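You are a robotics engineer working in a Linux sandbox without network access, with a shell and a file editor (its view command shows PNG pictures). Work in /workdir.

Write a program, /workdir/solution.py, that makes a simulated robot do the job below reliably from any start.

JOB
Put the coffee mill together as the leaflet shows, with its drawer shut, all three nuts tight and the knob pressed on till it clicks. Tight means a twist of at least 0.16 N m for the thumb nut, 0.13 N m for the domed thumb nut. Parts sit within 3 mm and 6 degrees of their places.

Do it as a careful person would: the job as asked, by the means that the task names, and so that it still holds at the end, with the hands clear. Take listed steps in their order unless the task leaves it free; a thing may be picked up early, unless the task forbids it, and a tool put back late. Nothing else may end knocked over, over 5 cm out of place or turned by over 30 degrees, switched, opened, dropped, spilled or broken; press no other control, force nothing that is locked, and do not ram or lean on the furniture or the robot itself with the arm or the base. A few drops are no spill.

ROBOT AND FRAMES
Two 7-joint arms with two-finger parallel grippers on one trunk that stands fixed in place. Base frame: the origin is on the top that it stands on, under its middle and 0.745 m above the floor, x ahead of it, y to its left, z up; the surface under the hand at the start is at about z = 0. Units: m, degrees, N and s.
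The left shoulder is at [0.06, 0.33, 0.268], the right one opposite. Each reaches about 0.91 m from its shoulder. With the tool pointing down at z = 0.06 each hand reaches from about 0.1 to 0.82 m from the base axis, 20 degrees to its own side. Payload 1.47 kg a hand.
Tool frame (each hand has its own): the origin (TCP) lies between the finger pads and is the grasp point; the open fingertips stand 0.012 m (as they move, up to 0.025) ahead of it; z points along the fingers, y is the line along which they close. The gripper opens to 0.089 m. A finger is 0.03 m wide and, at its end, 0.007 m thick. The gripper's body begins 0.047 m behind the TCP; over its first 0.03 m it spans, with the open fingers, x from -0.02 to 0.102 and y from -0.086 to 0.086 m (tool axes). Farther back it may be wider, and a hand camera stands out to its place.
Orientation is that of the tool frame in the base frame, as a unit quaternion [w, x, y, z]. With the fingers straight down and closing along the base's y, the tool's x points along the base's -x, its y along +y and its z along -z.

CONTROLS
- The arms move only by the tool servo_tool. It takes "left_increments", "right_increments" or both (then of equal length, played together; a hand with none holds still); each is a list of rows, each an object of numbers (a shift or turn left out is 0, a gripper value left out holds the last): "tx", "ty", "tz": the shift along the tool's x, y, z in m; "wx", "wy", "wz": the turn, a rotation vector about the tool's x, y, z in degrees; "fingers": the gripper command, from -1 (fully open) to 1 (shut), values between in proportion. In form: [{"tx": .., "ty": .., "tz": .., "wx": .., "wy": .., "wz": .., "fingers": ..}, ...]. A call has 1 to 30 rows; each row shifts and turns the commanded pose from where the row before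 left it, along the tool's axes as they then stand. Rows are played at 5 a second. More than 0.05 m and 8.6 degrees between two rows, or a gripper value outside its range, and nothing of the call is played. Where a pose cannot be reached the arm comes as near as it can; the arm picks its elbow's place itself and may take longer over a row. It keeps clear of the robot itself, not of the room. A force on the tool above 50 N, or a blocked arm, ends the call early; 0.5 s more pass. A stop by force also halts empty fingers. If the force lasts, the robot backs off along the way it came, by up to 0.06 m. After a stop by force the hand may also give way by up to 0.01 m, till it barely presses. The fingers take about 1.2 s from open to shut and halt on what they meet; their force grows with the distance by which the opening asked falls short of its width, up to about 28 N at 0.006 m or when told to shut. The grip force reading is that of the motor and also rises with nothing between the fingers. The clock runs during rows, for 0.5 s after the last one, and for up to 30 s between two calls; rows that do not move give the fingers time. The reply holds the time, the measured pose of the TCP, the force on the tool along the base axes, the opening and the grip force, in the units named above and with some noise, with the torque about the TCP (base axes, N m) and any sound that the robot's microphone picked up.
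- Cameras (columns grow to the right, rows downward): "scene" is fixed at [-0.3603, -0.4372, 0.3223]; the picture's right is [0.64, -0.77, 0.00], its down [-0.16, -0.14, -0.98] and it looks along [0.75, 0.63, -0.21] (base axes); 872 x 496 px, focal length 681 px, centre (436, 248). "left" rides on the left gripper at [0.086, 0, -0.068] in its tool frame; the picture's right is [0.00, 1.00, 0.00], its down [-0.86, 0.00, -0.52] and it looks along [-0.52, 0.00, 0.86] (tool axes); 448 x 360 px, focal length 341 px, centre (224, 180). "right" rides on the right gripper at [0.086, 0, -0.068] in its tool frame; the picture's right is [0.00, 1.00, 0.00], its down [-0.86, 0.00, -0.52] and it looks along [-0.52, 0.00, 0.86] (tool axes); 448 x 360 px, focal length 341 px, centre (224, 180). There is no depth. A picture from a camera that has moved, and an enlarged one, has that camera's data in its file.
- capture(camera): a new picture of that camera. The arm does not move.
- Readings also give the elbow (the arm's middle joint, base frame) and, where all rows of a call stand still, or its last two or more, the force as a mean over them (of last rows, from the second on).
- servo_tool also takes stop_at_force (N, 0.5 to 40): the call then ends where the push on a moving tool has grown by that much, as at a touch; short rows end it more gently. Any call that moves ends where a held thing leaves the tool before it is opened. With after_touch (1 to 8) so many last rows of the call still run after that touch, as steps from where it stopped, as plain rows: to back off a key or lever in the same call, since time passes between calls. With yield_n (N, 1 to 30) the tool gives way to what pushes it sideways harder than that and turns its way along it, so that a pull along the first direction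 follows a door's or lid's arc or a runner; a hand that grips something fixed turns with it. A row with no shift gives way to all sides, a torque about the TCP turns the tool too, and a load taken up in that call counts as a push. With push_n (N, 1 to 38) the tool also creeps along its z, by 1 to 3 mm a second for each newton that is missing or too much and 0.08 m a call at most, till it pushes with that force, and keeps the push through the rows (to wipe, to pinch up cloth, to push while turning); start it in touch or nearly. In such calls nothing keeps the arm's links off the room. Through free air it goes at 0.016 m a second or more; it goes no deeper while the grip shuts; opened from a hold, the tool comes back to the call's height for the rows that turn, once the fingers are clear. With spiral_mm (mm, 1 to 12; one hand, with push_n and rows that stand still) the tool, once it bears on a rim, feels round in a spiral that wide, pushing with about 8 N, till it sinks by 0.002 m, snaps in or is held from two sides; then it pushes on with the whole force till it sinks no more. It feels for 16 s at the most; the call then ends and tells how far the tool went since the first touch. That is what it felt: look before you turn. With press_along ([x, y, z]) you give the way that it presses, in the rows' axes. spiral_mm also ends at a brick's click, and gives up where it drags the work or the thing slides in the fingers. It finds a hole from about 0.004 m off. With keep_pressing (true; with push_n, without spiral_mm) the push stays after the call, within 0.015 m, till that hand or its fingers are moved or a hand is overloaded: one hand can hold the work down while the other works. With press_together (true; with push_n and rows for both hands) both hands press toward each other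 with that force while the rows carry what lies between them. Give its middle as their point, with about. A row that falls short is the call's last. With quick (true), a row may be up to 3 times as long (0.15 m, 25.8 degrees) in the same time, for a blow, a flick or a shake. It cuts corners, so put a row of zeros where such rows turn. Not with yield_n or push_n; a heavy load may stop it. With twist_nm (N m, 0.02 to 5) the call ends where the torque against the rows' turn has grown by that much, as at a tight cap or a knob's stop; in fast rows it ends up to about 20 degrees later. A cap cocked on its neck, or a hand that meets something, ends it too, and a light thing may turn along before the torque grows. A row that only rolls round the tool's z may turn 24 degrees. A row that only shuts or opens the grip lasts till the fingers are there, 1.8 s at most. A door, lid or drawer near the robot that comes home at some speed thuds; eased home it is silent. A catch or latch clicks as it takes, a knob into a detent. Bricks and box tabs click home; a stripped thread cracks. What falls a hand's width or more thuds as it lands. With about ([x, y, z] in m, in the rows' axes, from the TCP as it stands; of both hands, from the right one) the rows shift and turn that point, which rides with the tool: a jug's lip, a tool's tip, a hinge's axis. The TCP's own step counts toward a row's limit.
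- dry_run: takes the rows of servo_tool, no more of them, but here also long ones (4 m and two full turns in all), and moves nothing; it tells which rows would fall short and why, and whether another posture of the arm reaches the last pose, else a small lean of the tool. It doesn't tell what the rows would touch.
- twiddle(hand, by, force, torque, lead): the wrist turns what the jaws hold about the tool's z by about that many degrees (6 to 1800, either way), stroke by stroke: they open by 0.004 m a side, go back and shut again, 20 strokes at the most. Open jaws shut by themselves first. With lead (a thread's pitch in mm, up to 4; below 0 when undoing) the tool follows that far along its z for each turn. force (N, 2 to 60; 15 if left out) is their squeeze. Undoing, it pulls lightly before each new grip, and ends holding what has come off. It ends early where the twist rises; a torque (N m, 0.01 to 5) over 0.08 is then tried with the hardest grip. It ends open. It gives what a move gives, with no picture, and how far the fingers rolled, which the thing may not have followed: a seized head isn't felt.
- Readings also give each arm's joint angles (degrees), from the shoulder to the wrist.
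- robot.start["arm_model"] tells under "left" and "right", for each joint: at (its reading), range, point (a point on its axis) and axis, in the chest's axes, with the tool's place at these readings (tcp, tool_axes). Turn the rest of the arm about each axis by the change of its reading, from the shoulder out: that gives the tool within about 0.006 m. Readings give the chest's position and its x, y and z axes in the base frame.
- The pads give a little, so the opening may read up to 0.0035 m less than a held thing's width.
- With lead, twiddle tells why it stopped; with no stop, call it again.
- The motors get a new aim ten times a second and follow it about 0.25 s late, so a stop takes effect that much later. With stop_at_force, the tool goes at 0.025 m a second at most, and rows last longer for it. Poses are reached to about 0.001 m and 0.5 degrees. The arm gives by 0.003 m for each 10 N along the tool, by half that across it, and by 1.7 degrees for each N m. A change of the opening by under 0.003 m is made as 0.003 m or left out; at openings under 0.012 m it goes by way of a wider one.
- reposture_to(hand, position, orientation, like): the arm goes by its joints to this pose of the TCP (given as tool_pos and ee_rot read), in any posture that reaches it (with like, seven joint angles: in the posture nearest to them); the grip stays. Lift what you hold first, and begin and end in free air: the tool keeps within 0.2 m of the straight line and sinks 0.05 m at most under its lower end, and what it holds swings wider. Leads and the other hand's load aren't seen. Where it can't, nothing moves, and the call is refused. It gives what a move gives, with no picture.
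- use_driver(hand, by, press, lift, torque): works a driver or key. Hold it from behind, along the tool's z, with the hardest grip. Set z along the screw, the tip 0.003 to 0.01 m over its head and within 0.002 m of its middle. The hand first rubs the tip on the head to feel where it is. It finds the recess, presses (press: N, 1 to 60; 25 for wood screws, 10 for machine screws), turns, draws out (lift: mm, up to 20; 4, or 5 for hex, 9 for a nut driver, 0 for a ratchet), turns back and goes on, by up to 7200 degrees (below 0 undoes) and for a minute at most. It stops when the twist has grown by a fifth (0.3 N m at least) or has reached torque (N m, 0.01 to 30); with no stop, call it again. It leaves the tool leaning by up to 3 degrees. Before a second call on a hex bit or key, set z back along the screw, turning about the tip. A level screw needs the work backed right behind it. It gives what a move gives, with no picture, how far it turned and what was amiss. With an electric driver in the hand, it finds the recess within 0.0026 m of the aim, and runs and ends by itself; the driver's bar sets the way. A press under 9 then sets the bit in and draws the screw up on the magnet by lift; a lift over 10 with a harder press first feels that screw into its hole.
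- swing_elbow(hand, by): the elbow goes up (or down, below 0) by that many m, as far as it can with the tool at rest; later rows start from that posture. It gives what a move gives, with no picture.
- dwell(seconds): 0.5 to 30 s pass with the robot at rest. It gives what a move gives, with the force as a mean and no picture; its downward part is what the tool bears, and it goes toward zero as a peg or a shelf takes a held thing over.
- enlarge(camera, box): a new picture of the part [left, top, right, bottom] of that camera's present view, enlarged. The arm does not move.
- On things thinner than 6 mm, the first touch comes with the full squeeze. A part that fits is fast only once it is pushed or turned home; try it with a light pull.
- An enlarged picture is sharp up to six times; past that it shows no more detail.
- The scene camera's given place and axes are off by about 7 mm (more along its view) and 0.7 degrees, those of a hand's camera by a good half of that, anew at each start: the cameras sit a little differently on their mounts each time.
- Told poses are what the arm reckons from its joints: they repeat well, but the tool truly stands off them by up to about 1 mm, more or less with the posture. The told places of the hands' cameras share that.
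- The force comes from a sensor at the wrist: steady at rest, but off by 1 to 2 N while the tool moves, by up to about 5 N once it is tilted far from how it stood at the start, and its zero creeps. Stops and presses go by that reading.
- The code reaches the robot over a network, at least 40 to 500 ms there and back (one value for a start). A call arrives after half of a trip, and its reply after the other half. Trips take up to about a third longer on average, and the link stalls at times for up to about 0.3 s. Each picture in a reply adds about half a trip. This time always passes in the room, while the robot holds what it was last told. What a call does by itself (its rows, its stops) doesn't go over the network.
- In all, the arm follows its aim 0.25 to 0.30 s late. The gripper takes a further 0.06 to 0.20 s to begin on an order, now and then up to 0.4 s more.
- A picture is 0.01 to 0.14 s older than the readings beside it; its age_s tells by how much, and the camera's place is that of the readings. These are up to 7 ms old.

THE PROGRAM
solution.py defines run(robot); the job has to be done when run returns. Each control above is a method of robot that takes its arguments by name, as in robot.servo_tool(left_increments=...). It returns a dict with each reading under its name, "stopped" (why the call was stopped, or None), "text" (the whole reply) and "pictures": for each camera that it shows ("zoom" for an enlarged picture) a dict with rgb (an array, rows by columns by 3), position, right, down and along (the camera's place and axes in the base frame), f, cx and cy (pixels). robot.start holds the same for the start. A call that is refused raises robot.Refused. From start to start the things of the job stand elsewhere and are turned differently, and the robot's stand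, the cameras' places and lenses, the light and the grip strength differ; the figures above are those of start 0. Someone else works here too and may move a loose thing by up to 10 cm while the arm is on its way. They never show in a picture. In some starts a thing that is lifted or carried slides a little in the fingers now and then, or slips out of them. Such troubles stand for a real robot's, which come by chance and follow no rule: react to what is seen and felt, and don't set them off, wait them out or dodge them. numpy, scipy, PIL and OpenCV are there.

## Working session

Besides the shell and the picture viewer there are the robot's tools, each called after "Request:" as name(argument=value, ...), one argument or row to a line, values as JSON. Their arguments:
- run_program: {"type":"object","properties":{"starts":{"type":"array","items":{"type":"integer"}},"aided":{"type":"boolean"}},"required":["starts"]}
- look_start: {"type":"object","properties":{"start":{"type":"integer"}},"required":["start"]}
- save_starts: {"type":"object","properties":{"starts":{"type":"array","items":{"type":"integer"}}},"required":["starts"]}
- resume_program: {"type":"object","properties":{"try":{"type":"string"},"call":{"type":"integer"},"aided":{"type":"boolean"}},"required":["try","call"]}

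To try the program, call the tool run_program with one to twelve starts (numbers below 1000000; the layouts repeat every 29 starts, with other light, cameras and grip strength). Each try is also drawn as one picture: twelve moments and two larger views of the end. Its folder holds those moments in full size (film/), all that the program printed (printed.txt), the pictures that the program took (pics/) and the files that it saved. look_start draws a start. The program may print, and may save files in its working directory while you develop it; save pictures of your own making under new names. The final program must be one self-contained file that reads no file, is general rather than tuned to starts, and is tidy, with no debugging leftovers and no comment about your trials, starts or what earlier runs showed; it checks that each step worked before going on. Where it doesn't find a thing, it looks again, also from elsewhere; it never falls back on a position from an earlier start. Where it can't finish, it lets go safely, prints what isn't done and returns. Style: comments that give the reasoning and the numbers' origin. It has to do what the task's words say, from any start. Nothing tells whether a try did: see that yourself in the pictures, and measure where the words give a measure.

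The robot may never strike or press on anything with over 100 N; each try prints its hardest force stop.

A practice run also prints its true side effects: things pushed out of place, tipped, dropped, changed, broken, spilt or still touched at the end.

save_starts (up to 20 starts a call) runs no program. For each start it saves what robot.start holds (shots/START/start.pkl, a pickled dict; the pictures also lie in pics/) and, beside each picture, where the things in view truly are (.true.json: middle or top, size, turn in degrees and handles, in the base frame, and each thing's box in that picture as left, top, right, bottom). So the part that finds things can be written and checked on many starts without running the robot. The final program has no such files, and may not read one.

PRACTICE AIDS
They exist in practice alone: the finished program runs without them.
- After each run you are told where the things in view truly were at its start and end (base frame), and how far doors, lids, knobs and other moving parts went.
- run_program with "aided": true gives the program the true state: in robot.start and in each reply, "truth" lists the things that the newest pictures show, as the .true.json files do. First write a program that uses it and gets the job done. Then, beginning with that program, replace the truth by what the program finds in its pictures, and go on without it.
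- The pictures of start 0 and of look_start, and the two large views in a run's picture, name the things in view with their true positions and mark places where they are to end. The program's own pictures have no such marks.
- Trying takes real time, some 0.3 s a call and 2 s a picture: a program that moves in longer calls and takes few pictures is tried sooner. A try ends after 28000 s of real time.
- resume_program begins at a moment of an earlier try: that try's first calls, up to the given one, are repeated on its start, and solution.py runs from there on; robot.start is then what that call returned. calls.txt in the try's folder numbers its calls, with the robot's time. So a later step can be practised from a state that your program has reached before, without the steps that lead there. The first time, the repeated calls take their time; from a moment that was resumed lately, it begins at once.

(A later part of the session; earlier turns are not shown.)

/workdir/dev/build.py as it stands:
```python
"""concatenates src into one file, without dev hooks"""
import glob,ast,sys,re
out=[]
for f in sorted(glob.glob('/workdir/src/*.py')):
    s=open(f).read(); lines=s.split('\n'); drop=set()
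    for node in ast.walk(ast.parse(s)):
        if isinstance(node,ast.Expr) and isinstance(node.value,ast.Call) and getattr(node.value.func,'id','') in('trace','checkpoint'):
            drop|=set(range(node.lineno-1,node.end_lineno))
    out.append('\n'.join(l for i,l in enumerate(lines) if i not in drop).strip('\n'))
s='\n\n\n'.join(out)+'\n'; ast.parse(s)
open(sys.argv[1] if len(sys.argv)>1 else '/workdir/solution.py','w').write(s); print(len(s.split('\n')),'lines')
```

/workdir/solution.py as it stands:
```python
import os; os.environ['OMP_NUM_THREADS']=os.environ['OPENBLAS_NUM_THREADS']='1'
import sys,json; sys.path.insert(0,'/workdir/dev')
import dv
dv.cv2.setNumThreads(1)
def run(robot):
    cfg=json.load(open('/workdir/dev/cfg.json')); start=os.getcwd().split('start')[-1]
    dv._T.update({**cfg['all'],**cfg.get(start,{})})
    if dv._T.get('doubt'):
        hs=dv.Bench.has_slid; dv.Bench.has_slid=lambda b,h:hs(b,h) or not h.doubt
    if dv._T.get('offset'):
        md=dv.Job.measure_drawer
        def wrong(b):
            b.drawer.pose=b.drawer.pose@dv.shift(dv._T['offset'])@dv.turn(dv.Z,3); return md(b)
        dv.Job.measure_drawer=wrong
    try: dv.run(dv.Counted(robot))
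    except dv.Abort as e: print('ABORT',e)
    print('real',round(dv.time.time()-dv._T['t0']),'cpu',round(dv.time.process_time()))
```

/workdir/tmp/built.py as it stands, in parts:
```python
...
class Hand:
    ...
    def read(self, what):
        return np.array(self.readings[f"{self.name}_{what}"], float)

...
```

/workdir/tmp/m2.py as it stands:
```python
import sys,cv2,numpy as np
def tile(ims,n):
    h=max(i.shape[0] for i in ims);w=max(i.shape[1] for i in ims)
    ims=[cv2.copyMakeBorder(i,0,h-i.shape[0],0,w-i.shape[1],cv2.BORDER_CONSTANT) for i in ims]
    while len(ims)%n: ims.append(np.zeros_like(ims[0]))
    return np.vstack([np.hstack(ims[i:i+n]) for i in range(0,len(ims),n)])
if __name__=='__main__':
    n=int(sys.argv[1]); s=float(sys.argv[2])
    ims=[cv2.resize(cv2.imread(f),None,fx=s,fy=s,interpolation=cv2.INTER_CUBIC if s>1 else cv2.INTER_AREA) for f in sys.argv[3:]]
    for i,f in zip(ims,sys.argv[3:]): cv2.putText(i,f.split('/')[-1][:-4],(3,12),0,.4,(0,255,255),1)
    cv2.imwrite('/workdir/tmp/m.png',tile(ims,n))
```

```bash
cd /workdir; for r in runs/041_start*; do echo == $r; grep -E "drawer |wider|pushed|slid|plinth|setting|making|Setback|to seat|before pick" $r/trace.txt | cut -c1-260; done
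```

```text
== runs/041_start200
#73 candidate drawer [300. 440.] (0, 0) 0.39 
#169 candidate drawer [300. 440.] (0, 40) 0.55 
drawer ([258.0, 442.0, 27.0], 13); spindle ([483.0, 174.0, 17.0], 104); burr ring ([313.0, 219.0, 25.0], 0); hopper ([474.0, 371.0, 32.0], 0); bridge bar ([380.0, -129.0, 22.0], 1); thumb nut ([246.0, -39.0, 17.0], 0); thumb nut ([307.0, -260.0, 9.0], 23); hal
#178 to seat drawer 0.4 tilt 0 
#178 plan drawer left 0.4 tilt 13 grip [20.   0.  30.6] 14 
#192 before pick 0.63 [ 0.4 -0.8 -0.6] 14.1 [v1]
Trying again, as the drawer slipped out of the fingers.
#216 candidate drawer [280. 244.] (0, 0) 0.64 
#216 to seat drawer 0.7 tilt 15 
#216 plan drawer left 0.7 tilt 15 grip [28.3  0.  30.3] 14 
#225 before pick 0.68 [ 0.3  0.4 -1.6] 0.0 [v3]
#264 plinth [ 0.1 -0.4 -1.5] [-0.3  0.3  1.1] 
#267 slid [0.4 0.1 0.5] [-0.5  0.2 -0.5] 
#275 drawer 0.68 [-0.   0.2 -0.6] [ 0.1 -2.4 -0. ] [('case', [318, 95, 71], -90.0), ('drawer', [235, 96, 32], -90.0)] [v8]
#284 pushed right [-1.   0.6  0.1] [-3.8 -0.6  1.6] 
#298 inspect drawer [0.75, 0.75] [-0.7  0.5 -0. ] 0.0 [('case', [318, 95, 71], -90.0), ('drawer', [297, 96, 32], -90.0)] [v10]
== runs/041_start26
#73 candidate drawer [300. 440.] (0, 0) 0.36 
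#172 candidate drawer [300. 440.] (0, 40) 0.58 
drawer ([256.0, 443.0, 26.0], 14); spindle ([482.0, 173.0, 16.0], 104); burr ring ([312.0, 220.0, 23.0], 0); hopper ([474.0, 370.0, 30.0], 0); bridge bar ([380.0, -129.0, 22.0], 2); thumb nut ([245.0, -39.0, 18.0], 0); thumb nut ([306.0, -260.0, 9.0], 24); hal
#181 to seat drawer 0.4 tilt 0 
#181 plan drawer left 0.4 tilt 14 grip [20.   0.  30.6] 14 
#195 before pick 0.12 [-10.3  -4.3   0.9] 13.2 [v1]
Trying again, as the drawer isn't where it was.
#205 candidate drawer [260. 492.] (0, 0) 0.65 
#205 to seat drawer 0.4 tilt 15 
#205 plan drawer left 0.4 tilt 15 grip [28.3  0.  30.3] 14 
#214 before pick 0.61 [-0.2 -0.4  0.1] 0.0 [v2]
#262 plinth [ 0.1 -0.6 -2.5] [ 0.3 -0.3  0.6] 
#267 slid [-0.2 -0.1 -0.3] [0.1 0.1 0.1] 
#275 drawer 0.77 [ 0.3 -0.1 -1.2] [ 0.2 -1.8 -0. ] [('case', [318, 95, 71], -90.0), ('drawer', [235, 96, 31], -90.0)] [v10]
#284 pushed right [-1.5  0.1 -0.1] [-2.4  0.4 -0.2] 
#298 inspect drawer [0.71, 0.71] [-0.3 -0.1  0. ] 0.4 [('case', [318, 95, 71], -90.0), ('drawer', [297, 95, 32], -90.0)] [v12]
== runs/041_start27
#73 candidate drawer [256. 424.] (0, 0) 0.47 
#164 candidate drawer [256. 424.] (0, 40) 0.64 
drawer ([221.0, 441.0, 28.0], 10); spindle ([534.0, 233.0, 41.0], 47); burr ring ([304.0, 275.0, 24.0], 0); hopper ([452.0, 389.0, 31.0], 0); bridge bar ([379.0, -130.0, 22.0], 2); thumb nut ([496.0, -252.0, 7.0], 0); thumb nut ([374.0, -306.0, 33.0], 124); ha
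#182 to seat drawer 0.3 tilt 15 
#182 plan drawer left 0.3 tilt 14 grip [29.6  0.  25.5] 14 
#194 before pick 0.67 [-0.5  0.1 -0.9] 10.1 [v1]
#228 plinth [ 0.1 -0.4 -1.4] [0.  0.1 0.1] 
#233 slid [ 0.2  0.2 -1.2] [ 0.  -0.1 -0.3] 
#241 drawer 0.74 [-14.4   1.   -1. ] [ 0.3 -1.5 -0.1] [('case', [295, 94, 71], 92.0), ('drawer', [379, 98, 31], 92.0)] [v6]
#250 pushed right [ 1.3 -0.9  0.8] [ 3.6  1.1 -0.5] 
#264 inspect drawer [0.73, 0.73] [-0.1  0.3  0. ] 0.4 [('case', [295, 94, 71], 92.0), ('drawer', [316, 95, 32], 92.0)] [v8]
== runs/041_start6
#73 candidate drawer [268. 368.] (0, 0) 0.57 
drawer ([228.0, 370.0, 29.0], 1); spindle ([467.0, 224.0, 66.0], 0); burr ring ([318.0, 278.0, 24.0], 0); hopper ([449.0, 385.0, 31.0], 0); bridge bar ([382.0, -129.0, 22.0], 2); thumb nut ([246.0, -39.0, 17.0], 0); thumb nut ([309.0, -218.0, 17.0], 0); half l
#169 to seat drawer 1.3 tilt 15 
#169 plan drawer left 1.3 tilt 14 grip [24.1  0.  31.9] 14 
#181 before pick 0.65 [-1.5 -0.3  0. ] 0.0 [v1]
Trying again, as the drawer has slid too far in the fingers.
#217 making room drawer [221.6 531.    0. ] 
#238 set down drawer 0.63 [-3.5  0.9  1.5] 1 [v9]
#238 making room burr ring [336. 360.  10.] 
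#252 before pick 0.84 [-0.2  0.2  0.9] 0.0 [v10]
#278 to seat drawer 0.3 tilt 0 
#278 plan drawer left 0.3 tilt 1 grip [20.  -0.  25.6] 14 
#292 before pick 0.63 [-0.7  0.1 -1. ] 0.0 [v13]
#331 plinth [ 0.   0.  -1.1] [-0.6  0.2  0. ] 
#336 slid [0.3 0.8 0.8] [ 0.   0.4 -1.7] 
#344 drawer 0.66 [19.4 -0.5 -2.1] [-0.  -2.7 -0.5] [('case', [284, 90, 71], 180.0), ('drawer', [285, 175, 31], 179.0)] [v18]
#353 pushed right [0.6 2.2 0.8] [0.4 2.8 0.1] 
#367 inspect drawer [0.71, 0.71] [-0.7  1.2 -0.1] 0.0 [('case', [284, 90, 71], 180.0), ('drawer', [285, 112, 32], 180.0)] [v20]
```

```bash
cd /workdir; python3 dev/lint.py x; python3 dev/build.py; cp solution.py tmp/solution_v3.py; rm -rf tmp/src_v3; cp -r src tmp/src_v3; wc -l solution.py; grep -n "trace\|checkpoint\|truth" solution.py | head; python3 -c "import ast;ast.parse(open('solution.py').read())"; df -h /workdir | tail -1
```

```text
2775 lines
2775 lines
2774 solution.py
/dev/vda        252G  4.9G   77G   6% /
```

Request:
run_program(
  starts=[2931,3486,4376,5814],
)

```text
start 2931: the program ran to its end; ended at 2146 s after 1363 calls; force stops 0; side effects: none; picture: runs/042_start2931/film.png
truly, at the start (base frame, m): mill case middle [0.34, 0.09, 0.071], turned -90.0 degrees; grounds drawer middle [0.218, 0.422, 0.03], turned -170.0 degrees; burr spindle middle [0.257, 0.212, 0.066], turned 13.0 degrees; burr ring middle [0.282, 0.294, 0.024], turned 71.0 degrees; copper hopper middle [0.442, 0.392, 0.031], turned -77.0 degrees; bridge bar middle [0.38, -0.13, 0.022], turned -90.0 degrees; half lid middle [0.5, -0.041, 0.018], turned -93.0 degrees; half lid middle [0.521, -0.169, 0.018], turned -164.0 degrees; notched wheel middle [0.225, -0.084, 0.016], turned 146.0 degrees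; mill crank middle [0.308, -0.163, 0.022], turned -90.0 degrees; thumb nut middle [0.357, -0.035, 0.017], turned 12.0 degrees; thumb nut middle [0.365, -0.281, 0.008], turned 168.0 degrees; crank knob middle [0.16, -0.22, 0.014], turned -142.0 degrees; domed thumb nut middle [0.184, -0.161, 0.01], turned 44.0 degrees; crank board middle [0.35, -0.13, 0.009], turned -90.0 degrees; yellow t-shirt middle [0.443, -0.378, 0.032], its own corners (two of the hem, then the upper outer ends) [[0.364, -0.383, 0.001], [0.436, -0.375, 0.001], [0.492, -0.477, 0.001], [0.388, -0.302, 0.001]], the middle of its top edge [0.527, -0.401, 0.005], 20% lying open
truly, at the end (base frame, m): mill case middle [0.34, 0.09, 0.071], turned -90.0 degrees; grounds drawer middle [0.318, 0.091, 0.032], turned -90.0 degrees; burr spindle middle [0.348, 0.09, 0.109], turned -11.0 degrees; copper hopper middle [0.348, 0.089, 0.101], turned 127.0 degrees; bridge bar middle [0.347, 0.091, 0.126], turned -90.0 degrees; half lid middle [0.378, 0.089, 0.129], turned -91.0 degrees; half lid middle [0.319, 0.09, 0.129], turned 90.0 degrees; notched wheel middle [0.348, 0.09, 0.136], turned -121.0 degrees; mill crank middle [0.348, 0.052, 0.154], turned -90.0 degrees; thumb nut middle [0.348, 0.145, 0.137], turned 60.0 degrees; thumb nut middle [0.348, 0.035, 0.138], turned -1.0 degrees; crank knob middle [0.347, 0.01, 0.172], turned -61.0 degrees; domed thumb nut middle [0.348, 0.09, 0.165], turned 117.0 degrees; yellow t-shirt middle [0.439, -0.373, 0.026], its own corners (two of the hem, then the upper outer ends) [[0.364, -0.383, 0.001], [0.436, -0.374, 0.001], [0.493, -0.477, 0.001], [0.388, -0.302, 0.001]], the middle of its top edge [0.528, -0.401, 0.005], 20% lying open; red-checked towel middle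 [0.47, 0.536, 0.026], its own corners [[0.455, 0.516, 0.001], [0.572, 0.499, 0.007], [0.446, 0.493, 0.049], [0.338, 0.504, 0.009]], 16% lying open; hopper board middle [0.35, 0.31, 0.013], turned -90.0 degrees
The mill is put together.

start 3486: the program ran to its end; ended at 2840 s after 1512 calls; force stops 0; side effects: none; picture: runs/042_start3486/film.png
truly, at the start (base frame, m): mill case middle [0.284, 0.09, 0.071], turned 180.0 degrees; grounds drawer middle [0.225, 0.37, 0.03], turned 88.0 degrees; burr spindle middle [0.465, 0.224, 0.066], turned 179.0 degrees; burr ring middle [0.316, 0.278, 0.024], turned -22.0 degrees; copper hopper middle [0.448, 0.385, 0.031], turned -73.0 degrees; bridge bar middle [0.38, -0.13, 0.022], turned -90.0 degrees; half lid middle [0.478, 0.006, 0.02], turned -51.0 degrees; half lid middle [0.507, -0.144, 0.017], turned -109.0 degrees; mill crank middle [0.303, -0.133, 0.022], turned 64.0 degrees; thumb nut middle [0.307, -0.219, 0.017], turned -52.0 degrees; crank knob middle [0.194, -0.22, 0.014], turned 135.0 degrees; domed thumb nut middle [0.229, -0.156, 0.02], turned -11.0 degrees; mill leaflet middle [0.63, 0.21, 0.133], turned -90.0 degrees; crank board middle [0.35, -0.13, 0.009], turned -90.0 degrees; hopper board middle [0.35, 0.31, 0.013], turned -90.0 degrees; yellow t-shirt middle [0.443, -0.378, 0.032], its own corners (two of the hem, then the upper outer ends) [[0.364, -0.383, 0.001], [0.436, -0.375, 0.001], [0.492, -0.477, 0.001], [0.388, -0.302, 0.001]], the middle of its top edge [0.527, -0.401, 0.005], 20% lying open
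truly, at the end (base frame, m): mill case middle [0.284, 0.09, 0.071], turned 180.0 degrees; grounds drawer middle [0.285, 0.112, 0.032], turned 180.0 degrees; burr spindle middle [0.284, 0.082, 0.109], turned 80.0 degrees; burr ring middle [0.284, 0.082, 0.08], turned -71.0 degrees; copper hopper middle [0.284, 0.082, 0.101], turned -22.0 degrees; bridge bar middle [0.285, 0.082, 0.126], turned 179.0 degrees; half lid middle [0.284, 0.052, 0.129], turned 179.0 degrees; half lid middle [0.284, 0.111, 0.129], turned -1.0 degrees; notched wheel middle [0.284, 0.082, 0.136], turned -127.0 degrees; mill crank middle [0.245, 0.082, 0.154], turned -179.0 degrees; thumb nut middle [0.229, 0.082, 0.137], turned -122.0 degrees; thumb nut middle [0.339, 0.082, 0.137], turned -105.0 degrees; crank knob middle [0.204, 0.081, 0.172], turned -27.0 degrees; domed thumb nut middle [0.284, 0.082, 0.165], turned -172.0 degrees; yellow t-shirt middle [0.443, -0.378, 0.032], its own corners (two of the hem, then the upper outer ends) [[0.364, -0.383, 0.001], [0.436, -0.375, 0.001], [0.492, -0.477, 0.001], [0.388, -0.302, 0.001]], the middle of its top edge [0.527, -0.401, 0.005], 20% lying open; red-checked towel middle [0.47, 0.536, 0.026], its own corners [[0.455, 0.516, 0.001], [0.572, 0.499, 0.007], [0.446, 0.493, 0.049], [0.338, 0.504, 0.009]], 16% lying open
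Trying again, as the thumb nut isn't where it was.
Trying again, as the half lid doesn't sit right.
Trying again, as the half lid has slid in the fingers.
The mill is put together.

start 4376: the program ran to its end; ended at 2590 s after 1538 calls; force stops 0; side effects: none; picture: runs/042_start4376/film.png
truly, at the start (base frame, m): mill case middle [0.318, 0.095, 0.071], turned -90.0 degrees; grounds drawer middle [0.257, 0.442, 0.027], turned 90.0 degrees; burr spindle middle [0.482, 0.173, 0.015], turned -146.0 degrees; burr ring middle [0.312, 0.219, 0.024], turned -169.0 degrees; copper hopper middle [0.474, 0.37, 0.031], turned -1.0 degrees; bridge bar middle [0.38, -0.13, 0.022], turned -90.0 degrees; half lid middle [0.458, -0.072, 0.024], turned -159.0 degrees; half lid middle [0.514, -0.216, 0.014], turned 86.0 degrees; notched wheel middle [0.329, -0.049, 0.016], turned -77.0 degrees; mill crank middle [0.308, -0.163, 0.022], turned -90.0 degrees; thumb nut middle [0.245, -0.04, 0.017], turned -90.0 degrees; thumb nut middle [0.307, -0.26, 0.009], turned -72.0 degrees; crank knob middle [0.223, -0.173, 0.024], turned -31.0 degrees; domed thumb nut middle [0.382, -0.238, 0.02], turned 146.0 degrees; crank board middle [0.35, -0.13, 0.009], turned -90.0 degrees; yellow t-shirt middle [0.443, -0.378, 0.032], its own corners (two of the hem, then the upper outer ends) [[0.364, -0.383, 0.001], [0.436, -0.375, 0.001], [0.492, -0.477, 0.001], [0.388, -0.302, 0.001]], the middle of its top edge [0.527, -0.401, 0.005], 20% lying open
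truly, at the end (base frame, m): mill case middle [0.318, 0.095, 0.071], turned -90.0 degrees; grounds drawer middle [0.297, 0.095, 0.032], turned -90.0 degrees; burr spindle middle [0.327, 0.095, 0.109], turned 80.0 degrees; burr ring middle [0.326, 0.095, 0.08], turned 146.0 degrees; copper hopper middle [0.327, 0.096, 0.101], turned 61.0 degrees; bridge bar middle [0.327, 0.096, 0.126], turned -90.0 degrees; half lid middle [0.298, 0.096, 0.129], turned 90.0 degrees; half lid middle [0.356, 0.095, 0.129], turned -91.0 degrees; notched wheel middle [0.327, 0.095, 0.136], turned -47.0 degrees; mill crank middle [0.327, 0.056, 0.154], turned -90.0 degrees; thumb nut middle [0.327, 0.15, 0.137], turned -179.0 degrees; thumb nut middle [0.326, 0.04, 0.137], turned -23.0 degrees; crank knob middle [0.327, 0.015, 0.172], turned -66.0 degrees; domed thumb nut middle [0.327, 0.095, 0.165], turned 87.0 degrees; yellow t-shirt middle [0.443, -0.378, 0.032], its own corners (two of the hem, then the upper outer ends) [[0.364, -0.383, 0.001], [0.436, -0.375, 0.001], [0.492, -0.477, 0.001], [0.388, -0.302, 0.001]], the middle of its top edge [0.527, -0.401, 0.005], 20% lying open; red-checked towel middle [0.47, 0.536, 0.026], its own corners [[0.455, 0.516, 0.001], [0.572, 0.499, 0.007], [0.446, 0.493, 0.049], [0.338, 0.504, 0.009]], 16% lying open
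The mill is put together.

start 5814: the program ran to its end; ended at 2603 s after 1431 calls; force stops 0; side effects: none; picture: runs/042_start5814/film.png
truly, at the start (base frame, m): mill case middle [0.326, 0.098, 0.071], turned -91.0 degrees; grounds drawer middle [0.24, 0.384, 0.03], turned 42.0 degrees; burr spindle middle [0.425, 0.245, 0.069], turned -90.0 degrees; burr ring middle [0.344, 0.226, 0.024], turned -138.0 degrees; copper hopper middle [0.446, 0.403, 0.031], turned -4.0 degrees; bridge bar middle [0.38, -0.13, 0.022], turned -90.0 degrees; half lid middle [0.451, -0.068, 0.024], turned -90.0 degrees; half lid middle [0.451, -0.192, 0.024], turned -90.0 degrees; notched wheel middle [0.355, -0.026, 0.016], turned -100.0 degrees; mill crank middle [0.279, -0.111, 0.022], turned -113.0 degrees; thumb nut middle [0.296, -0.035, 0.017], turned -169.0 degrees; thumb nut middle [0.509, -0.119, 0.007], turned -122.0 degrees; crank knob middle [0.155, -0.226, 0.014], turned -13.0 degrees; domed thumb nut middle [0.193, -0.099, 0.011], turned 91.0 degrees; mill leaflet middle [0.614, 0.216, 0.133], turned -89.0 degrees; crank board middle [0.35, -0.13, 0.009], turned -90.0 degrees
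truly, at the end (base frame, m): mill case middle [0.327, 0.098, 0.071], turned -91.0 degrees; grounds drawer middle [0.305, 0.099, 0.032], turned -91.0 degrees; burr spindle middle [0.335, 0.098, 0.109], turned 80.0 degrees; burr ring middle [0.335, 0.098, 0.08], turned 140.0 degrees; copper hopper middle [0.335, 0.099, 0.101], turned 117.0 degrees; bridge bar middle [0.335, 0.098, 0.126], turned -91.0 degrees; half lid middle [0.366, 0.099, 0.129], turned -91.0 degrees; half lid middle [0.306, 0.101, 0.129], turned 89.0 degrees; notched wheel middle [0.335, 0.098, 0.136], turned 4.0 degrees; mill crank middle [0.335, 0.059, 0.154], turned -90.0 degrees; thumb nut middle [0.336, 0.153, 0.137], turned -142.0 degrees; thumb nut middle [0.333, 0.043, 0.137], turned -51.0 degrees; crank knob middle [0.335, 0.017, 0.172], turned 42.0 degrees; domed thumb nut middle [0.335, 0.097, 0.165], turned 23.0 degrees; yellow t-shirt middle [0.443, -0.378, 0.032], its own corners (two of the hem, then the upper outer ends) [[0.364, -0.383, 0.001], [0.436, -0.375, 0.001], [0.492, -0.477, 0.001], [0.388, -0.302, 0.001]], the middle of its top edge [0.527, -0.401, 0.005], 20% lying open; red-checked towel middle [0.47, 0.536, 0.026], its own corners [[0.455, 0.516, 0.001], [0.572, 0.499, 0.007], [0.446, 0.493, 0.049], [0.338, 0.504, 0.009]], 16% lying open
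Trying again, as the half lid has slid in the fingers.
The mill is put together.
```

View /workdir/runs/042_start3486/film.png

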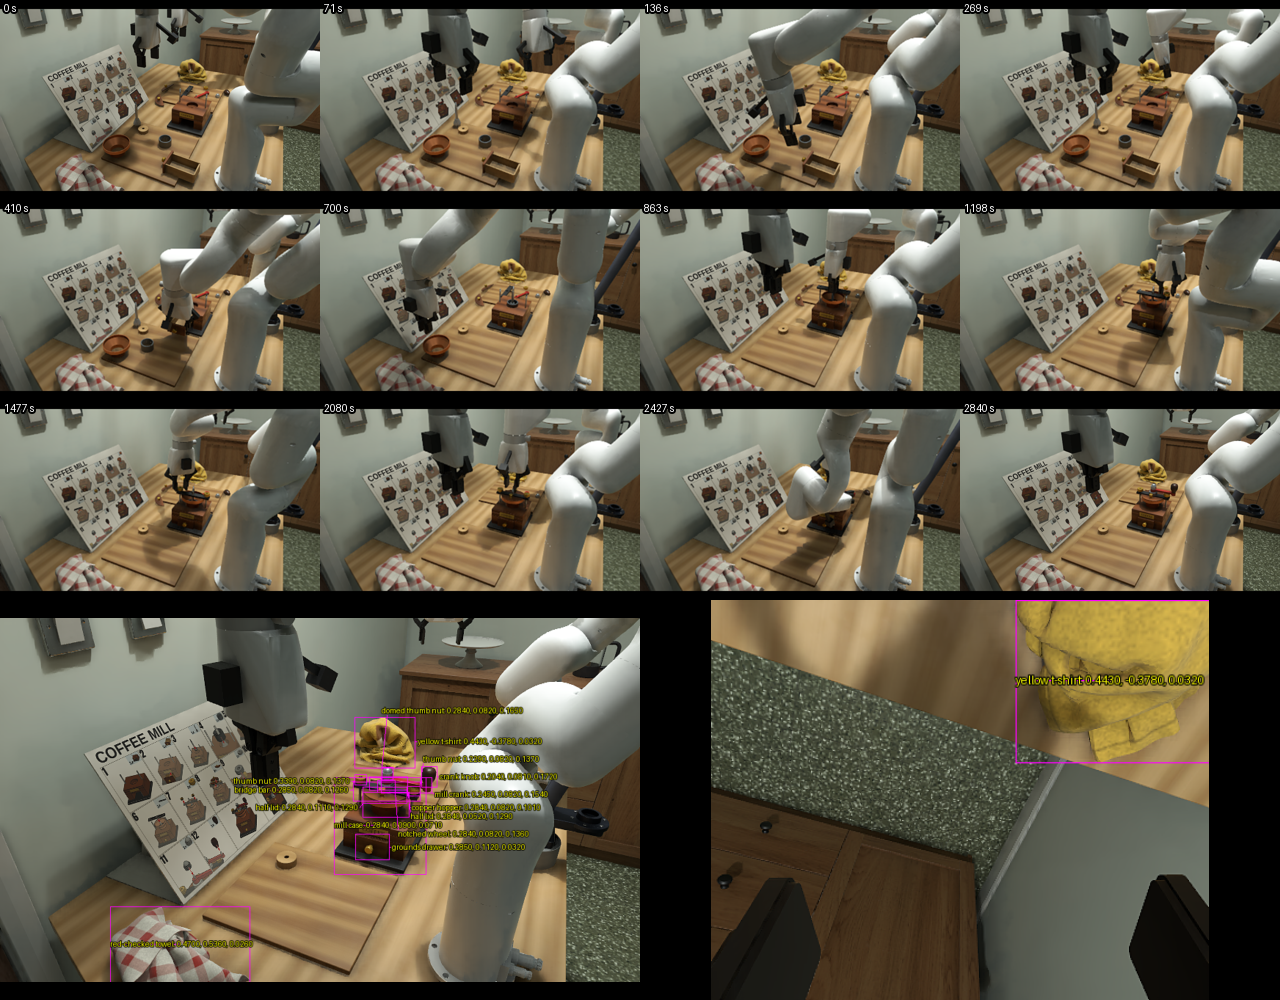

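```bash
cd /workdir; for s in 2931 3486 4376 5814; do echo == $s; grep -ciE "thud" runs/042_start$s/calls.txt; grep -E "twiddle" runs/042_start$s/calls.txt | tail -3 | cut -c1-250; done; head -5 runs/042_start3486/calls.txt | cut -c1-250
```

```text
== 2931
0
1257 1940.2 s twiddle
1260 1992.6 s twiddle
1265 2023.3 s twiddle
== 3486
0
1362 2531.6 s twiddle
1365 2584.8 s twiddle
1370 2617.7 s twiddle
== 4376
0
1421 2364.0 s twiddle
1426 2419.5 s twiddle
1431 2452.1 s twiddle
== 5814
0
1273 2273.1 s twiddle
1278 2328.5 s twiddle
1281 2366.6 s twiddle
1 2.9 s reposture_to
2 6.0 s reposture_to
3 6.4 s capture
4 8.8 s reposture_to
5 9.2 s capture
```

Request:
run_program(
  starts=[7259,8727,10174,11613],
)

```text
start 7259: the program ran to its end; ended at 2507 s after 1347 calls; force stops 0; side effects: none; picture: runs/043_start7259/film.png
truly, at the start (base frame, m): mill case middle [0.34, 0.09, 0.071], turned -90.0 degrees; grounds drawer middle [0.269, 0.364, 0.03], turned 72.0 degrees; burr spindle middle [0.507, 0.244, 0.043], turned 102.0 degrees; burr ring middle [0.373, 0.223, 0.024], turned -137.0 degrees; copper hopper middle [0.445, 0.39, 0.031], turned -72.0 degrees; bridge bar middle [0.38, -0.13, 0.022], turned -90.0 degrees; half lid middle [0.464, -0.024, 0.024], turned 87.0 degrees; half lid middle [0.429, -0.254, 0.024], turned -179.0 degrees; notched wheel middle [0.308, -0.045, 0.016], turned -90.0 degrees; mill crank middle [0.329, -0.153, 0.022], turned -89.0 degrees; thumb nut middle [0.233, -0.09, 0.017], turned -47.0 degrees; thumb nut middle [0.205, -0.136, 0.009], turned 166.0 degrees; crank knob middle [0.196, -0.237, 0.014], turned -67.0 degrees; domed thumb nut middle [0.535, -0.196, 0.01], turned -65.0 degrees; crank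 board middle [0.35, -0.13, 0.009], turned -90.0 degrees; mill leaflet middle [0.619, 0.109, 0.133], turned -91.0 degrees
truly, at the end (base frame, m): mill case middle [0.34, 0.09, 0.071], turned -90.0 degrees; grounds drawer middle [0.319, 0.089, 0.032], turned -90.0 degrees; burr spindle middle [0.348, 0.09, 0.109], turned 79.0 degrees; burr ring middle [0.347, 0.09, 0.08], turned 138.0 degrees; copper hopper middle [0.348, 0.09, 0.101], turned -105.0 degrees; bridge bar middle [0.348, 0.09, 0.126], turned -90.0 degrees; half lid middle [0.318, 0.09, 0.129], turned 90.0 degrees; half lid middle [0.377, 0.09, 0.129], turned -89.0 degrees; notched wheel middle [0.348, 0.09, 0.136], turned -53.0 degrees; mill crank middle [0.347, 0.051, 0.154], turned -91.0 degrees; thumb nut middle [0.348, 0.035, 0.137], turned 34.0 degrees; thumb nut middle [0.348, 0.145, 0.137], turned 23.0 degrees; crank knob middle [0.347, 0.009, 0.172], turned 44.0 degrees; domed thumb nut middle [0.348, 0.089, 0.165], turned -165.0 degrees; yellow t-shirt middle [0.443, -0.379, 0.032], its own corners (two of the hem, then the upper outer ends) [[0.364, -0.383, 0.001], [0.436, -0.375, 0.001], [0.492, -0.477, 0.001], [0.388, -0.302, 0.001]], the middle of its top edge [0.527, -0.401, 0.005], 20% lying open; red-checked towel middle [0.47, 0.536, 0.026], its own corners [[0.455, 0.516, 0.001], [0.573, 0.499, 0.007], [0.446, 0.493, 0.049], [0.338, 0.504, 0.009]], 16% lying open
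Trying again, as the spindle has slid in the fingers.
The mill is put together.

start 8727: the program ran to its end; ended at 2199 s after 1405 calls; force stops 0; side effects: none; picture: runs/043_start8727/film.png
truly, at the start (base frame, m): mill case middle [0.295, 0.094, 0.071], turned 93.0 degrees; grounds drawer middle [0.22, 0.441, 0.028], turned 63.0 degrees; burr spindle middle [0.534, 0.233, 0.041], turned 124.0 degrees; copper hopper middle [0.452, 0.39, 0.031], turned -38.0 degrees; bridge bar middle [0.38, -0.13, 0.022], turned -90.0 degrees; half lid middle [0.475, -0.089, 0.024], turned -173.0 degrees; half lid middle [0.466, -0.171, 0.024], turned -143.0 degrees; notched wheel middle [0.322, -0.02, 0.016], turned -173.0 degrees; mill crank middle [0.31, -0.107, 0.022], turned -78.0 degrees; thumb nut middle [0.246, 0.01, 0.013], turned -65.0 degrees; thumb nut middle [0.497, -0.251, 0.007], turned 15.0 degrees; crank knob middle [0.265, -0.191, 0.024], turned 102.0 degrees; domed thumb nut middle [0.377, -0.245, 0.02], turned 112.0 degrees; crank board middle [0.35, -0.13, 0.009], turned -90.0 degrees; mill leaflet middle [0.63, 0.21, 0.133], turned -90.0 degrees; hopper board middle [0.35, 0.31, 0.013], turned -90.0 degrees
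truly, at the end (base frame, m): mill case middle [0.295, 0.094, 0.071], turned 92.0 degrees; grounds drawer middle [0.316, 0.096, 0.032], turned 92.0 degrees; burr spindle middle [0.287, 0.094, 0.109], turned -98.0 degrees; burr ring middle [0.287, 0.094, 0.08], turned -3.0 degrees; copper hopper middle [0.287, 0.094, 0.101], turned -177.0 degrees; bridge bar middle [0.286, 0.093, 0.126], turned -88.0 degrees; half lid middle [0.315, 0.095, 0.129], turned -87.0 degrees; half lid middle [0.258, 0.092, 0.129], turned 92.0 degrees; notched wheel middle [0.287, 0.094, 0.136], turned -45.0 degrees; mill crank middle [0.286, 0.133, 0.154], turned 92.0 degrees; thumb nut middle [0.289, 0.039, 0.137], turned 114.0 degrees; thumb nut middle [0.285, 0.149, 0.137], turned 109.0 degrees; crank knob middle [0.284, 0.174, 0.172], turned -80.0 degrees; domed thumb nut middle [0.287, 0.094, 0.165], turned 179.0 degrees; yellow t-shirt middle [0.443, -0.378, 0.032], its own corners (two of the hem, then the upper outer ends) [[0.364, -0.383, 0.001], [0.436, -0.375, 0.001], [0.492, -0.477, 0.001], [0.388, -0.302, 0.001]], the middle of its top edge [0.527, -0.401, 0.005], 20% lying open; red-checked towel middle [0.47, 0.536, 0.026], its own corners [[0.455, 0.516, 0.001], [0.572, 0.499, 0.007], [0.446, 0.493, 0.049], [0.338, 0.504, 0.009]], 16% lying open
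Trying again, as the thumb nut slipped out of the fingers.
Trying again, as the crank slipped out of the fingers.
The mill is put together.

start 10174: the program ran to its end; ended at 2838 s after 1675 calls; force stops 0; side effects: none; picture: runs/043_start10174/film.png
truly, at the start (base frame, m): mill case middle [0.34, 0.09, 0.071], turned -90.0 degrees; grounds drawer middle [0.292, 0.403, 0.03], turned 3.0 degrees; burr spindle middle [0.474, 0.192, 0.066], turned -121.0 degrees; burr ring middle [0.305, 0.265, 0.024], turned -4.0 degrees; copper hopper middle [0.452, 0.373, 0.031], turned -25.0 degrees; bridge bar middle [0.38, -0.13, 0.022], turned -90.0 degrees; half lid middle [0.437, -0.031, 0.024], turned -2.0 degrees; half lid middle [0.45, -0.192, 0.024], turned -90.0 degrees; notched wheel middle [0.324, -0.053, 0.016], turned -26.0 degrees; mill crank middle [0.238, -0.144, 0.022], turned 128.0 degrees; thumb nut middle [0.234, -0.064, 0.017], turned 1.0 degrees; thumb nut middle [0.514, -0.237, 0.007], turned 76.0 degrees; crank knob middle [0.169, -0.184, 0.014], turned 101.0 degrees; domed thumb nut middle [0.51, -0.101, 0.011], turned -123.0 degrees; mill leaflet middle [0.63, 0.21, 0.133], turned -90.0 degrees; crank board middle [0.35, -0.13, 0.009], turned -90.0 degrees
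truly, at the end (base frame, m): mill case middle [0.34, 0.09, 0.071], turned -90.0 degrees; grounds drawer middle [0.319, 0.09, 0.032], turned -90.0 degrees; burr spindle middle [0.348, 0.09, 0.109], turned 81.0 degrees; copper hopper middle [0.348, 0.089, 0.101], turned -152.0 degrees; bridge bar middle [0.348, 0.09, 0.126], turned -90.0 degrees; half lid middle [0.319, 0.089, 0.129], turned 89.0 degrees; half lid middle [0.378, 0.088, 0.129], turned -92.0 degrees; notched wheel middle [0.348, 0.09, 0.136], turned 39.0 degrees; mill crank middle [0.349, 0.051, 0.154], turned -89.0 degrees; thumb nut middle [0.348, 0.145, 0.137], turned -151.0 degrees; thumb nut middle [0.348, 0.035, 0.137], turned 85.0 degrees; crank knob middle [0.35, 0.009, 0.172], turned 128.0 degrees; domed thumb nut middle [0.348, 0.089, 0.165], turned -165.0 degrees; yellow t-shirt middle [0.442, -0.379, 0.03], its own corners (two of the hem, then the upper outer ends) [[0.364, -0.383, 0.001], [0.436, -0.375, 0.001], [0.492, -0.477, 0.001], [0.388, -0.302, 0.001]], the middle of its top edge [0.527, -0.401, 0.005], 21% lying open; red-checked towel middle [0.47, 0.536, 0.026], its own corners [[0.455, 0.516, 0.001], [0.573, 0.499, 0.007], [0.446, 0.493, 0.049], [0.338, 0.504, 0.009]], 16% lying open; hopper board middle [0.35, 0.31, 0.013], turned -90.0 degrees
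Trying again, as the drawer slipped out of the fingers.
Trying again, as a hand met something on its way down.
Trying again, as a hand met something on its way down.
Trying again, as a hand met something on its way down.
Trying again, as the grip on the burr ring failed.
Trying again, as the burr ring isn't where it was.
Trying again, as the hopper slipped out of the fingers.
Trying again, as the bridge bar slipped out of the fingers.
Trying again, as the half lid slipped out of the fingers.
Trying again, as the half lid has slid in the fingers.
The mill is put together.

start 11613: the program ran to its end; ended at 2307 s after 1542 calls; force stops 0; side effects: none; picture: runs/043_start11613/film.png
truly, at the start (base frame, m): mill case middle [0.321, 0.094, 0.071], turned -93.0 degrees; grounds drawer middle [0.273, 0.376, 0.03], turned -90.0 degrees; burr spindle middle [0.491, 0.314, 0.015], turned 144.0 degrees; burr ring middle [0.336, 0.293, 0.024], turned -164.0 degrees; copper hopper middle [0.451, 0.394, 0.031], turned 21.0 degrees; bridge bar middle [0.38, -0.13, 0.022], turned -90.0 degrees; half lid middle [0.457, -0.037, 0.024], turned 13.0 degrees; half lid middle [0.507, -0.138, 0.014], turned 103.0 degrees; notched wheel middle [0.308, -0.025, 0.016], turned 109.0 degrees; mill crank middle [0.308, -0.163, 0.022], turned -90.0 degrees; thumb nut middle [0.245, -0.04, 0.017], turned -90.0 degrees; thumb nut middle [0.207, -0.136, 0.011], turned -118.0 degrees; crank knob middle [0.209, -0.298, 0.014], turned 87.0 degrees; domed thumb nut middle [0.268, -0.149, 0.02], turned 23.0 degrees; mill leaflet middle [0.624, 0.206, 0.133], turned -90.0 degrees; hopper board middle [0.342, 0.311, 0.013], turned -90.0 degrees
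truly, at the end (base frame, m): mill case middle [0.321, 0.094, 0.071], turned -92.0 degrees; grounds drawer middle [0.299, 0.095, 0.032], turned -92.0 degrees; burr spindle middle [0.329, 0.093, 0.109], turned -12.0 degrees; burr ring middle [0.329, 0.094, 0.08], turned -106.0 degrees; copper hopper middle [0.329, 0.094, 0.101], turned 96.0 degrees; bridge bar middle [0.329, 0.094, 0.126], turned -93.0 degrees; half lid middle [0.299, 0.096, 0.129], turned 87.0 degrees; half lid middle [0.359, 0.094, 0.129], turned -92.0 degrees; notched wheel middle [0.329, 0.093, 0.136], turned 154.0 degrees; mill crank middle [0.327, 0.054, 0.154], turned -92.0 degrees; thumb nut middle [0.326, 0.039, 0.137], turned -119.0 degrees; thumb nut middle [0.331, 0.149, 0.137], turned -130.0 degrees; crank knob middle [0.325, 0.013, 0.172], turned 119.0 degrees; domed thumb nut middle [0.329, 0.093, 0.165], turned -88.0 degrees; yellow t-shirt middle [0.443, -0.379, 0.032], its own corners (two of the hem, then the upper outer ends) [[0.364, -0.383, 0.001], [0.436, -0.375, 0.001], [0.492, -0.477, 0.001], [0.388, -0.302, 0.001]], the middle of its top edge [0.527, -0.401, 0.005], 20% lying open; red-checked towel middle [0.47, 0.536, 0.026], its own corners [[0.455, 0.516, 0.001], [0.573, 0.499, 0.007], [0.446, 0.493, 0.049], [0.338, 0.504, 0.009]], 16% lying open
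Trying again, as the half lid has slid in the fingers.
Trying again, as the half lid has slid in the fingers.
Trying again, as the grip on the knob failed.
The mill is put together.
```

```bash
cd /workdir; cmp solution.py tmp/solution_v3.py && echo same; ls runs/043_start10174/film; ls runs/043_start10174/pics | wc -l; ls runs/043_start10174/pics | sed -n '100,200p' | grep png | tr '\n' ' '; awk 'NR>=165 && NR<=480 && $4!="servo_tool" && $4!="dry_run" {printf "%s:%s:%s ", $1,$2,substr($4,1,3)}' runs/043_start10174/calls.txt
```

```text
same
00_0s.png
01_50s.png
02_148s.png
03_232s.png
04_360s.png
05_704s.png
06_881s.png
07_1205s.png
08_1591s.png
09_1965s.png
10_2680s.png
11_2838s.png
890
1054_zoom.png 1056_zoom.png 1067_zoom.png 1068_zoom.png 106_zoom.png 1070_zoom.png 1071_zoom.png 1073_zoom.png 1074_zoom.png 1080_zoom.png 1082_zoom.png 1084_zoom.png 108_zoom.png 1091_zoom.png 1092_zoom.png 1094_zoom.png 1095_zoom.png 1097_zoom.png 1098_zoom.png 1108_zoom.png 1110_zoom.png 1112_zoom.png 1123_zoom.png 1129_right.png 1131_right.png 1133_right.png 1136_zoom.png 1138_zoom.png 1147_zoom.png 1149_zoom.png 114_zoom.png 1151_zoom.png 1163_zoom.png 1170_zoom.png 1173_zoom.png 1174_zoom.png 1176_zoom.png 1177_zoom.png 1179_zoom.png 117_zoom.png 1180_zoom.png 1193_zoom.png 1198_zoom.png 1203_zoom.png 1204_zoom.png 1206_zoom.png 1207_zoom.png 1209_zoom.png 1210_zoom.png 1219_zoom.png 1221_zoom.png 166:244.9:enl 167:247.5:rep 168:247.7:enl 171:255.0:rep 172:260.2:rep 174:261.8:enl 176:263.6:enl 178:265.8:enl 186:277.2:enl 192:284.5:rep 196:290.2:enl 199:292.1:enl 200:292.4:enl 202:294.5:enl 203:294.9:enl 205:296.9:enl 206:297.3:enl 210:301.3:rep 213:308.0:rep 214:310.9:rep 215:311.1:cap 216:313.7:rep 217:313.9:cap 218:316.8:rep 219:317.1:cap 222:321.6:enl 223:324.2:rep 224:324.4:enl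 228:329.9:enl 230:331.8:enl 232:334.1:enl 243:349.4:enl 247:353.3:enl 250:355.3:enl 251:355.6:enl 253:357.7:enl 254:358.0:enl 256:360.1:enl 257:360.4:enl 261:363.9:rep 281:398.2:rep 282:400.9:rep 285:402.7:enl 286:404.9:rep 287:405.1:enl 290:410.9:rep 292:417.4:rep 300:436.4:rep 301:436.7:enl 302:437.0:enl 303:439.8:rep 304:440.0:enl 305:440.3:enl 308:445.5:rep 309:451.3:rep 316:459.1:cap 317:461.9:rep 318:462.2:cap 319:464.9:rep 320:465.1:cap 321:467.7:rep 322:470.6:rep 323:470.8:enl 324:472.7:rep 325:472.9:enl 326:477.5:rep 327:479.4:rep 334:487.4:cap 335:490.3:rep 336:490.6:cap 337:493.3:rep 338:493.5:cap 339:498.4:rep 340:501.3:rep 341:501.6:enl 342:503.5:rep 343:503.7:enl 344:508.5:rep 345:510.7:rep 352:519.0:cap 353:521.7:rep 354:522.1:cap 355:525.0:rep 356:525.2:cap 357:530.7:rep 358:533.4:rep 359:533.6:enl 360:536.2:rep 361:536.4:enl 362:542.0:rep 363:544.9:rep 366:547.5:enl 367:550.1:rep 368:550.4:enl 369:564.5:rep 373:568.5:enl 375:570.5:enl 377:572.3:enl 388:587.0:enl 392:595.3:rep 404:611.9:enl 405:614.2:rep 406:614.4:enl 407:620.8:rep 409:621.9:enl 411:623.8:enl 413:625.9:enl 424:640.6:enl 431:650.6:rep 434:652.6:enl 437:654.5:enl 438:654.9:enl 440:656.9:enl 441:657.1:enl 451:668.7:enl 456:674.6:enl 460:680.7:enl 461:681.0:enl 463:683.0:enl 464:683.3:enl 467:686.2:rep 474:708.9:rep 479:716.2:enl 
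```

View /workdir/runs/043_start10174/film.png

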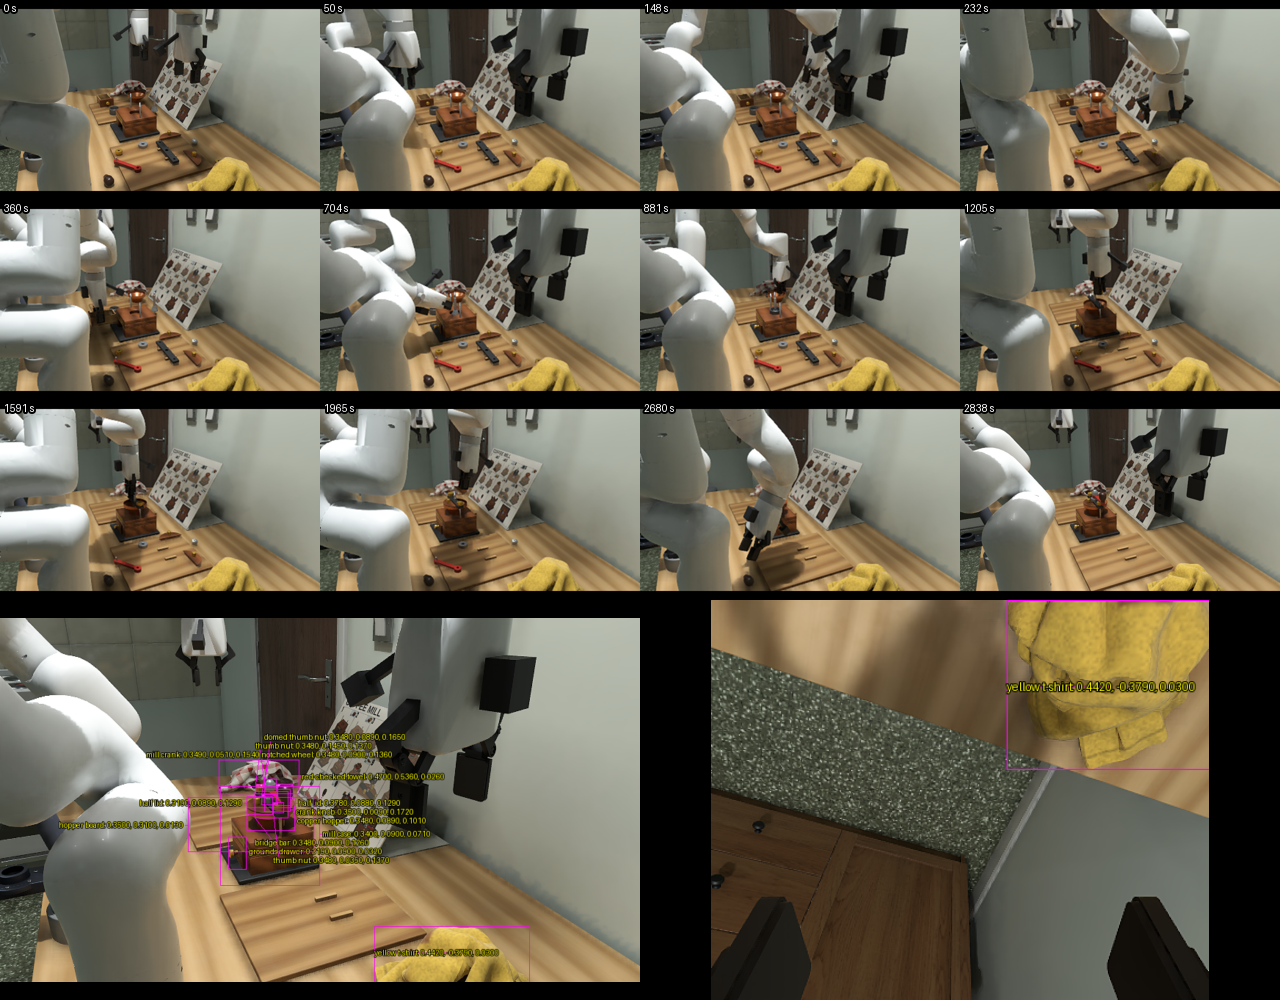

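```bash
cd /workdir; P=runs/043_start10174/pics; sed -n 306,335p runs/043_start10174/calls.txt | tr '\n' ';'; echo; sed -n 344,392p runs/043_start10174/calls.txt | tr '\n' ';'; echo; ls $P | grep -E "^(31[6-9]|32[0-5]|33[4-8]|35[2-6]|36[0-9]|37[0-9])_.*png"; cat $P/373_zoom.json; python3 tmp/m2.py 4 0.8 $P/316_*.png $P/318_*.png $P/320_*.png $P/334_*.png $P/352_*.png $P/366_*.png $P/368_*.png $P/373_*.png
```

```text
306 441.4 s dry_run;307 442.9 s servo_tool;308 445.5 s reposture_to;309 451.3 s reposture_to;310 451.5 s dry_run;311 453.1 s servo_tool;312 454.7 s servo_tool;313 456.5 s servo_tool;314 456.7 s dry_run;315 458.9 s servo_tool;316 459.1 s capture;317 461.9 s reposture_to;318 462.2 s capture;319 464.9 s reposture_to;320 465.1 s capture;321 467.7 s reposture_to;322 470.6 s reposture_to;323 470.8 s enlarge;324 472.7 s reposture_to;325 472.9 s enlarge;326 477.5 s reposture_to;327 479.4 s reposture_to;328 479.6 s dry_run;329 481.2 s servo_tool;330 482.9 s servo_tool;331 484.6 s servo_tool;332 484.9 s dry_run;333 487.1 s servo_tool;334 487.4 s capture;335 490.3 s reposture_to;
344 508.5 s reposture_to;345 510.7 s reposture_to;346 510.9 s dry_run;347 512.5 s servo_tool;348 514.4 s servo_tool;349 516.1 s servo_tool;350 516.5 s dry_run;351 518.7 s servo_tool;352 519.0 s capture;353 521.7 s reposture_to;354 522.1 s capture;355 525.0 s reposture_to;356 525.2 s capture;357 530.7 s reposture_to;358 533.4 s reposture_to;359 533.6 s enlarge;360 536.2 s reposture_to;361 536.4 s enlarge;362 542.0 s reposture_to;363 544.9 s reposture_to;364 545.1 s dry_run;365 547.2 s servo_tool;366 547.5 s enlarge;367 550.1 s reposture_to;368 550.4 s enlarge;369 564.5 s reposture_to;370 564.7 s dry_run;371 566.9 s servo_tool;372 568.3 s servo_tool;373 568.5 s enlarge;374 570.2 s servo_tool;375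 570.5 s enlarge;376 572.1 s servo_tool;377 572.3 s enlarge;378 572.7 s dry_run;379 574.4 s servo_tool;380 576.1 s servo_tool;381 578.9 s servo_tool;382 580.2 s servo_tool;383 581.6 s servo_tool;384 583.0 s servo_tool;385 584.4 s servo_tool;386 585.8 s servo_tool;387 586.7 s servo_tool;388 587.0 s enlarge;389 588.9 s servo_tool;390 589.1 s dry_run;391 591.0 s servo_tool;392 595.3 s reposture_to;
323_zoom.png
325_zoom.png
356_left.png
360_left.png
363_zoom.png
365_zoom.png
375_left.png
377_left.png
379_left.pngcat: runs/043_start10174/pics/373_zoom.json: No such file or directory
[ WARN:0@0.008] global loadsave.cpp:275 findDecoder imread_('runs/043_start10174/pics/316_*.png'): can't open/read file: check file path/integrity
Traceback (most recent call last):
  File "/workdir/tmp/m2.py", line 9, in <module>
    ims=[cv2.resize(cv2.imread(f),None,fx=s,fy=s,interpolation=cv2.INTER_CUBIC if s>1 else cv2.INTER_AREA) for f in sys.argv[3:]]
         ~~~~~~~~~~^^^^^^^^^^^^^^^^^^^^^^^^^^^^^^^^^^^^^^^^^^^^^^^^^^^^^^^^^^^^^^^^^^^^^^^^^^^^^^^^^^^^^^^
cv2.error: OpenCV(4.12.0) /io/opencv/modules/imgproc/src/resize.cpp:4208: error: (-215:Assertion failed) !ssize.empty() in function 'resize'
```

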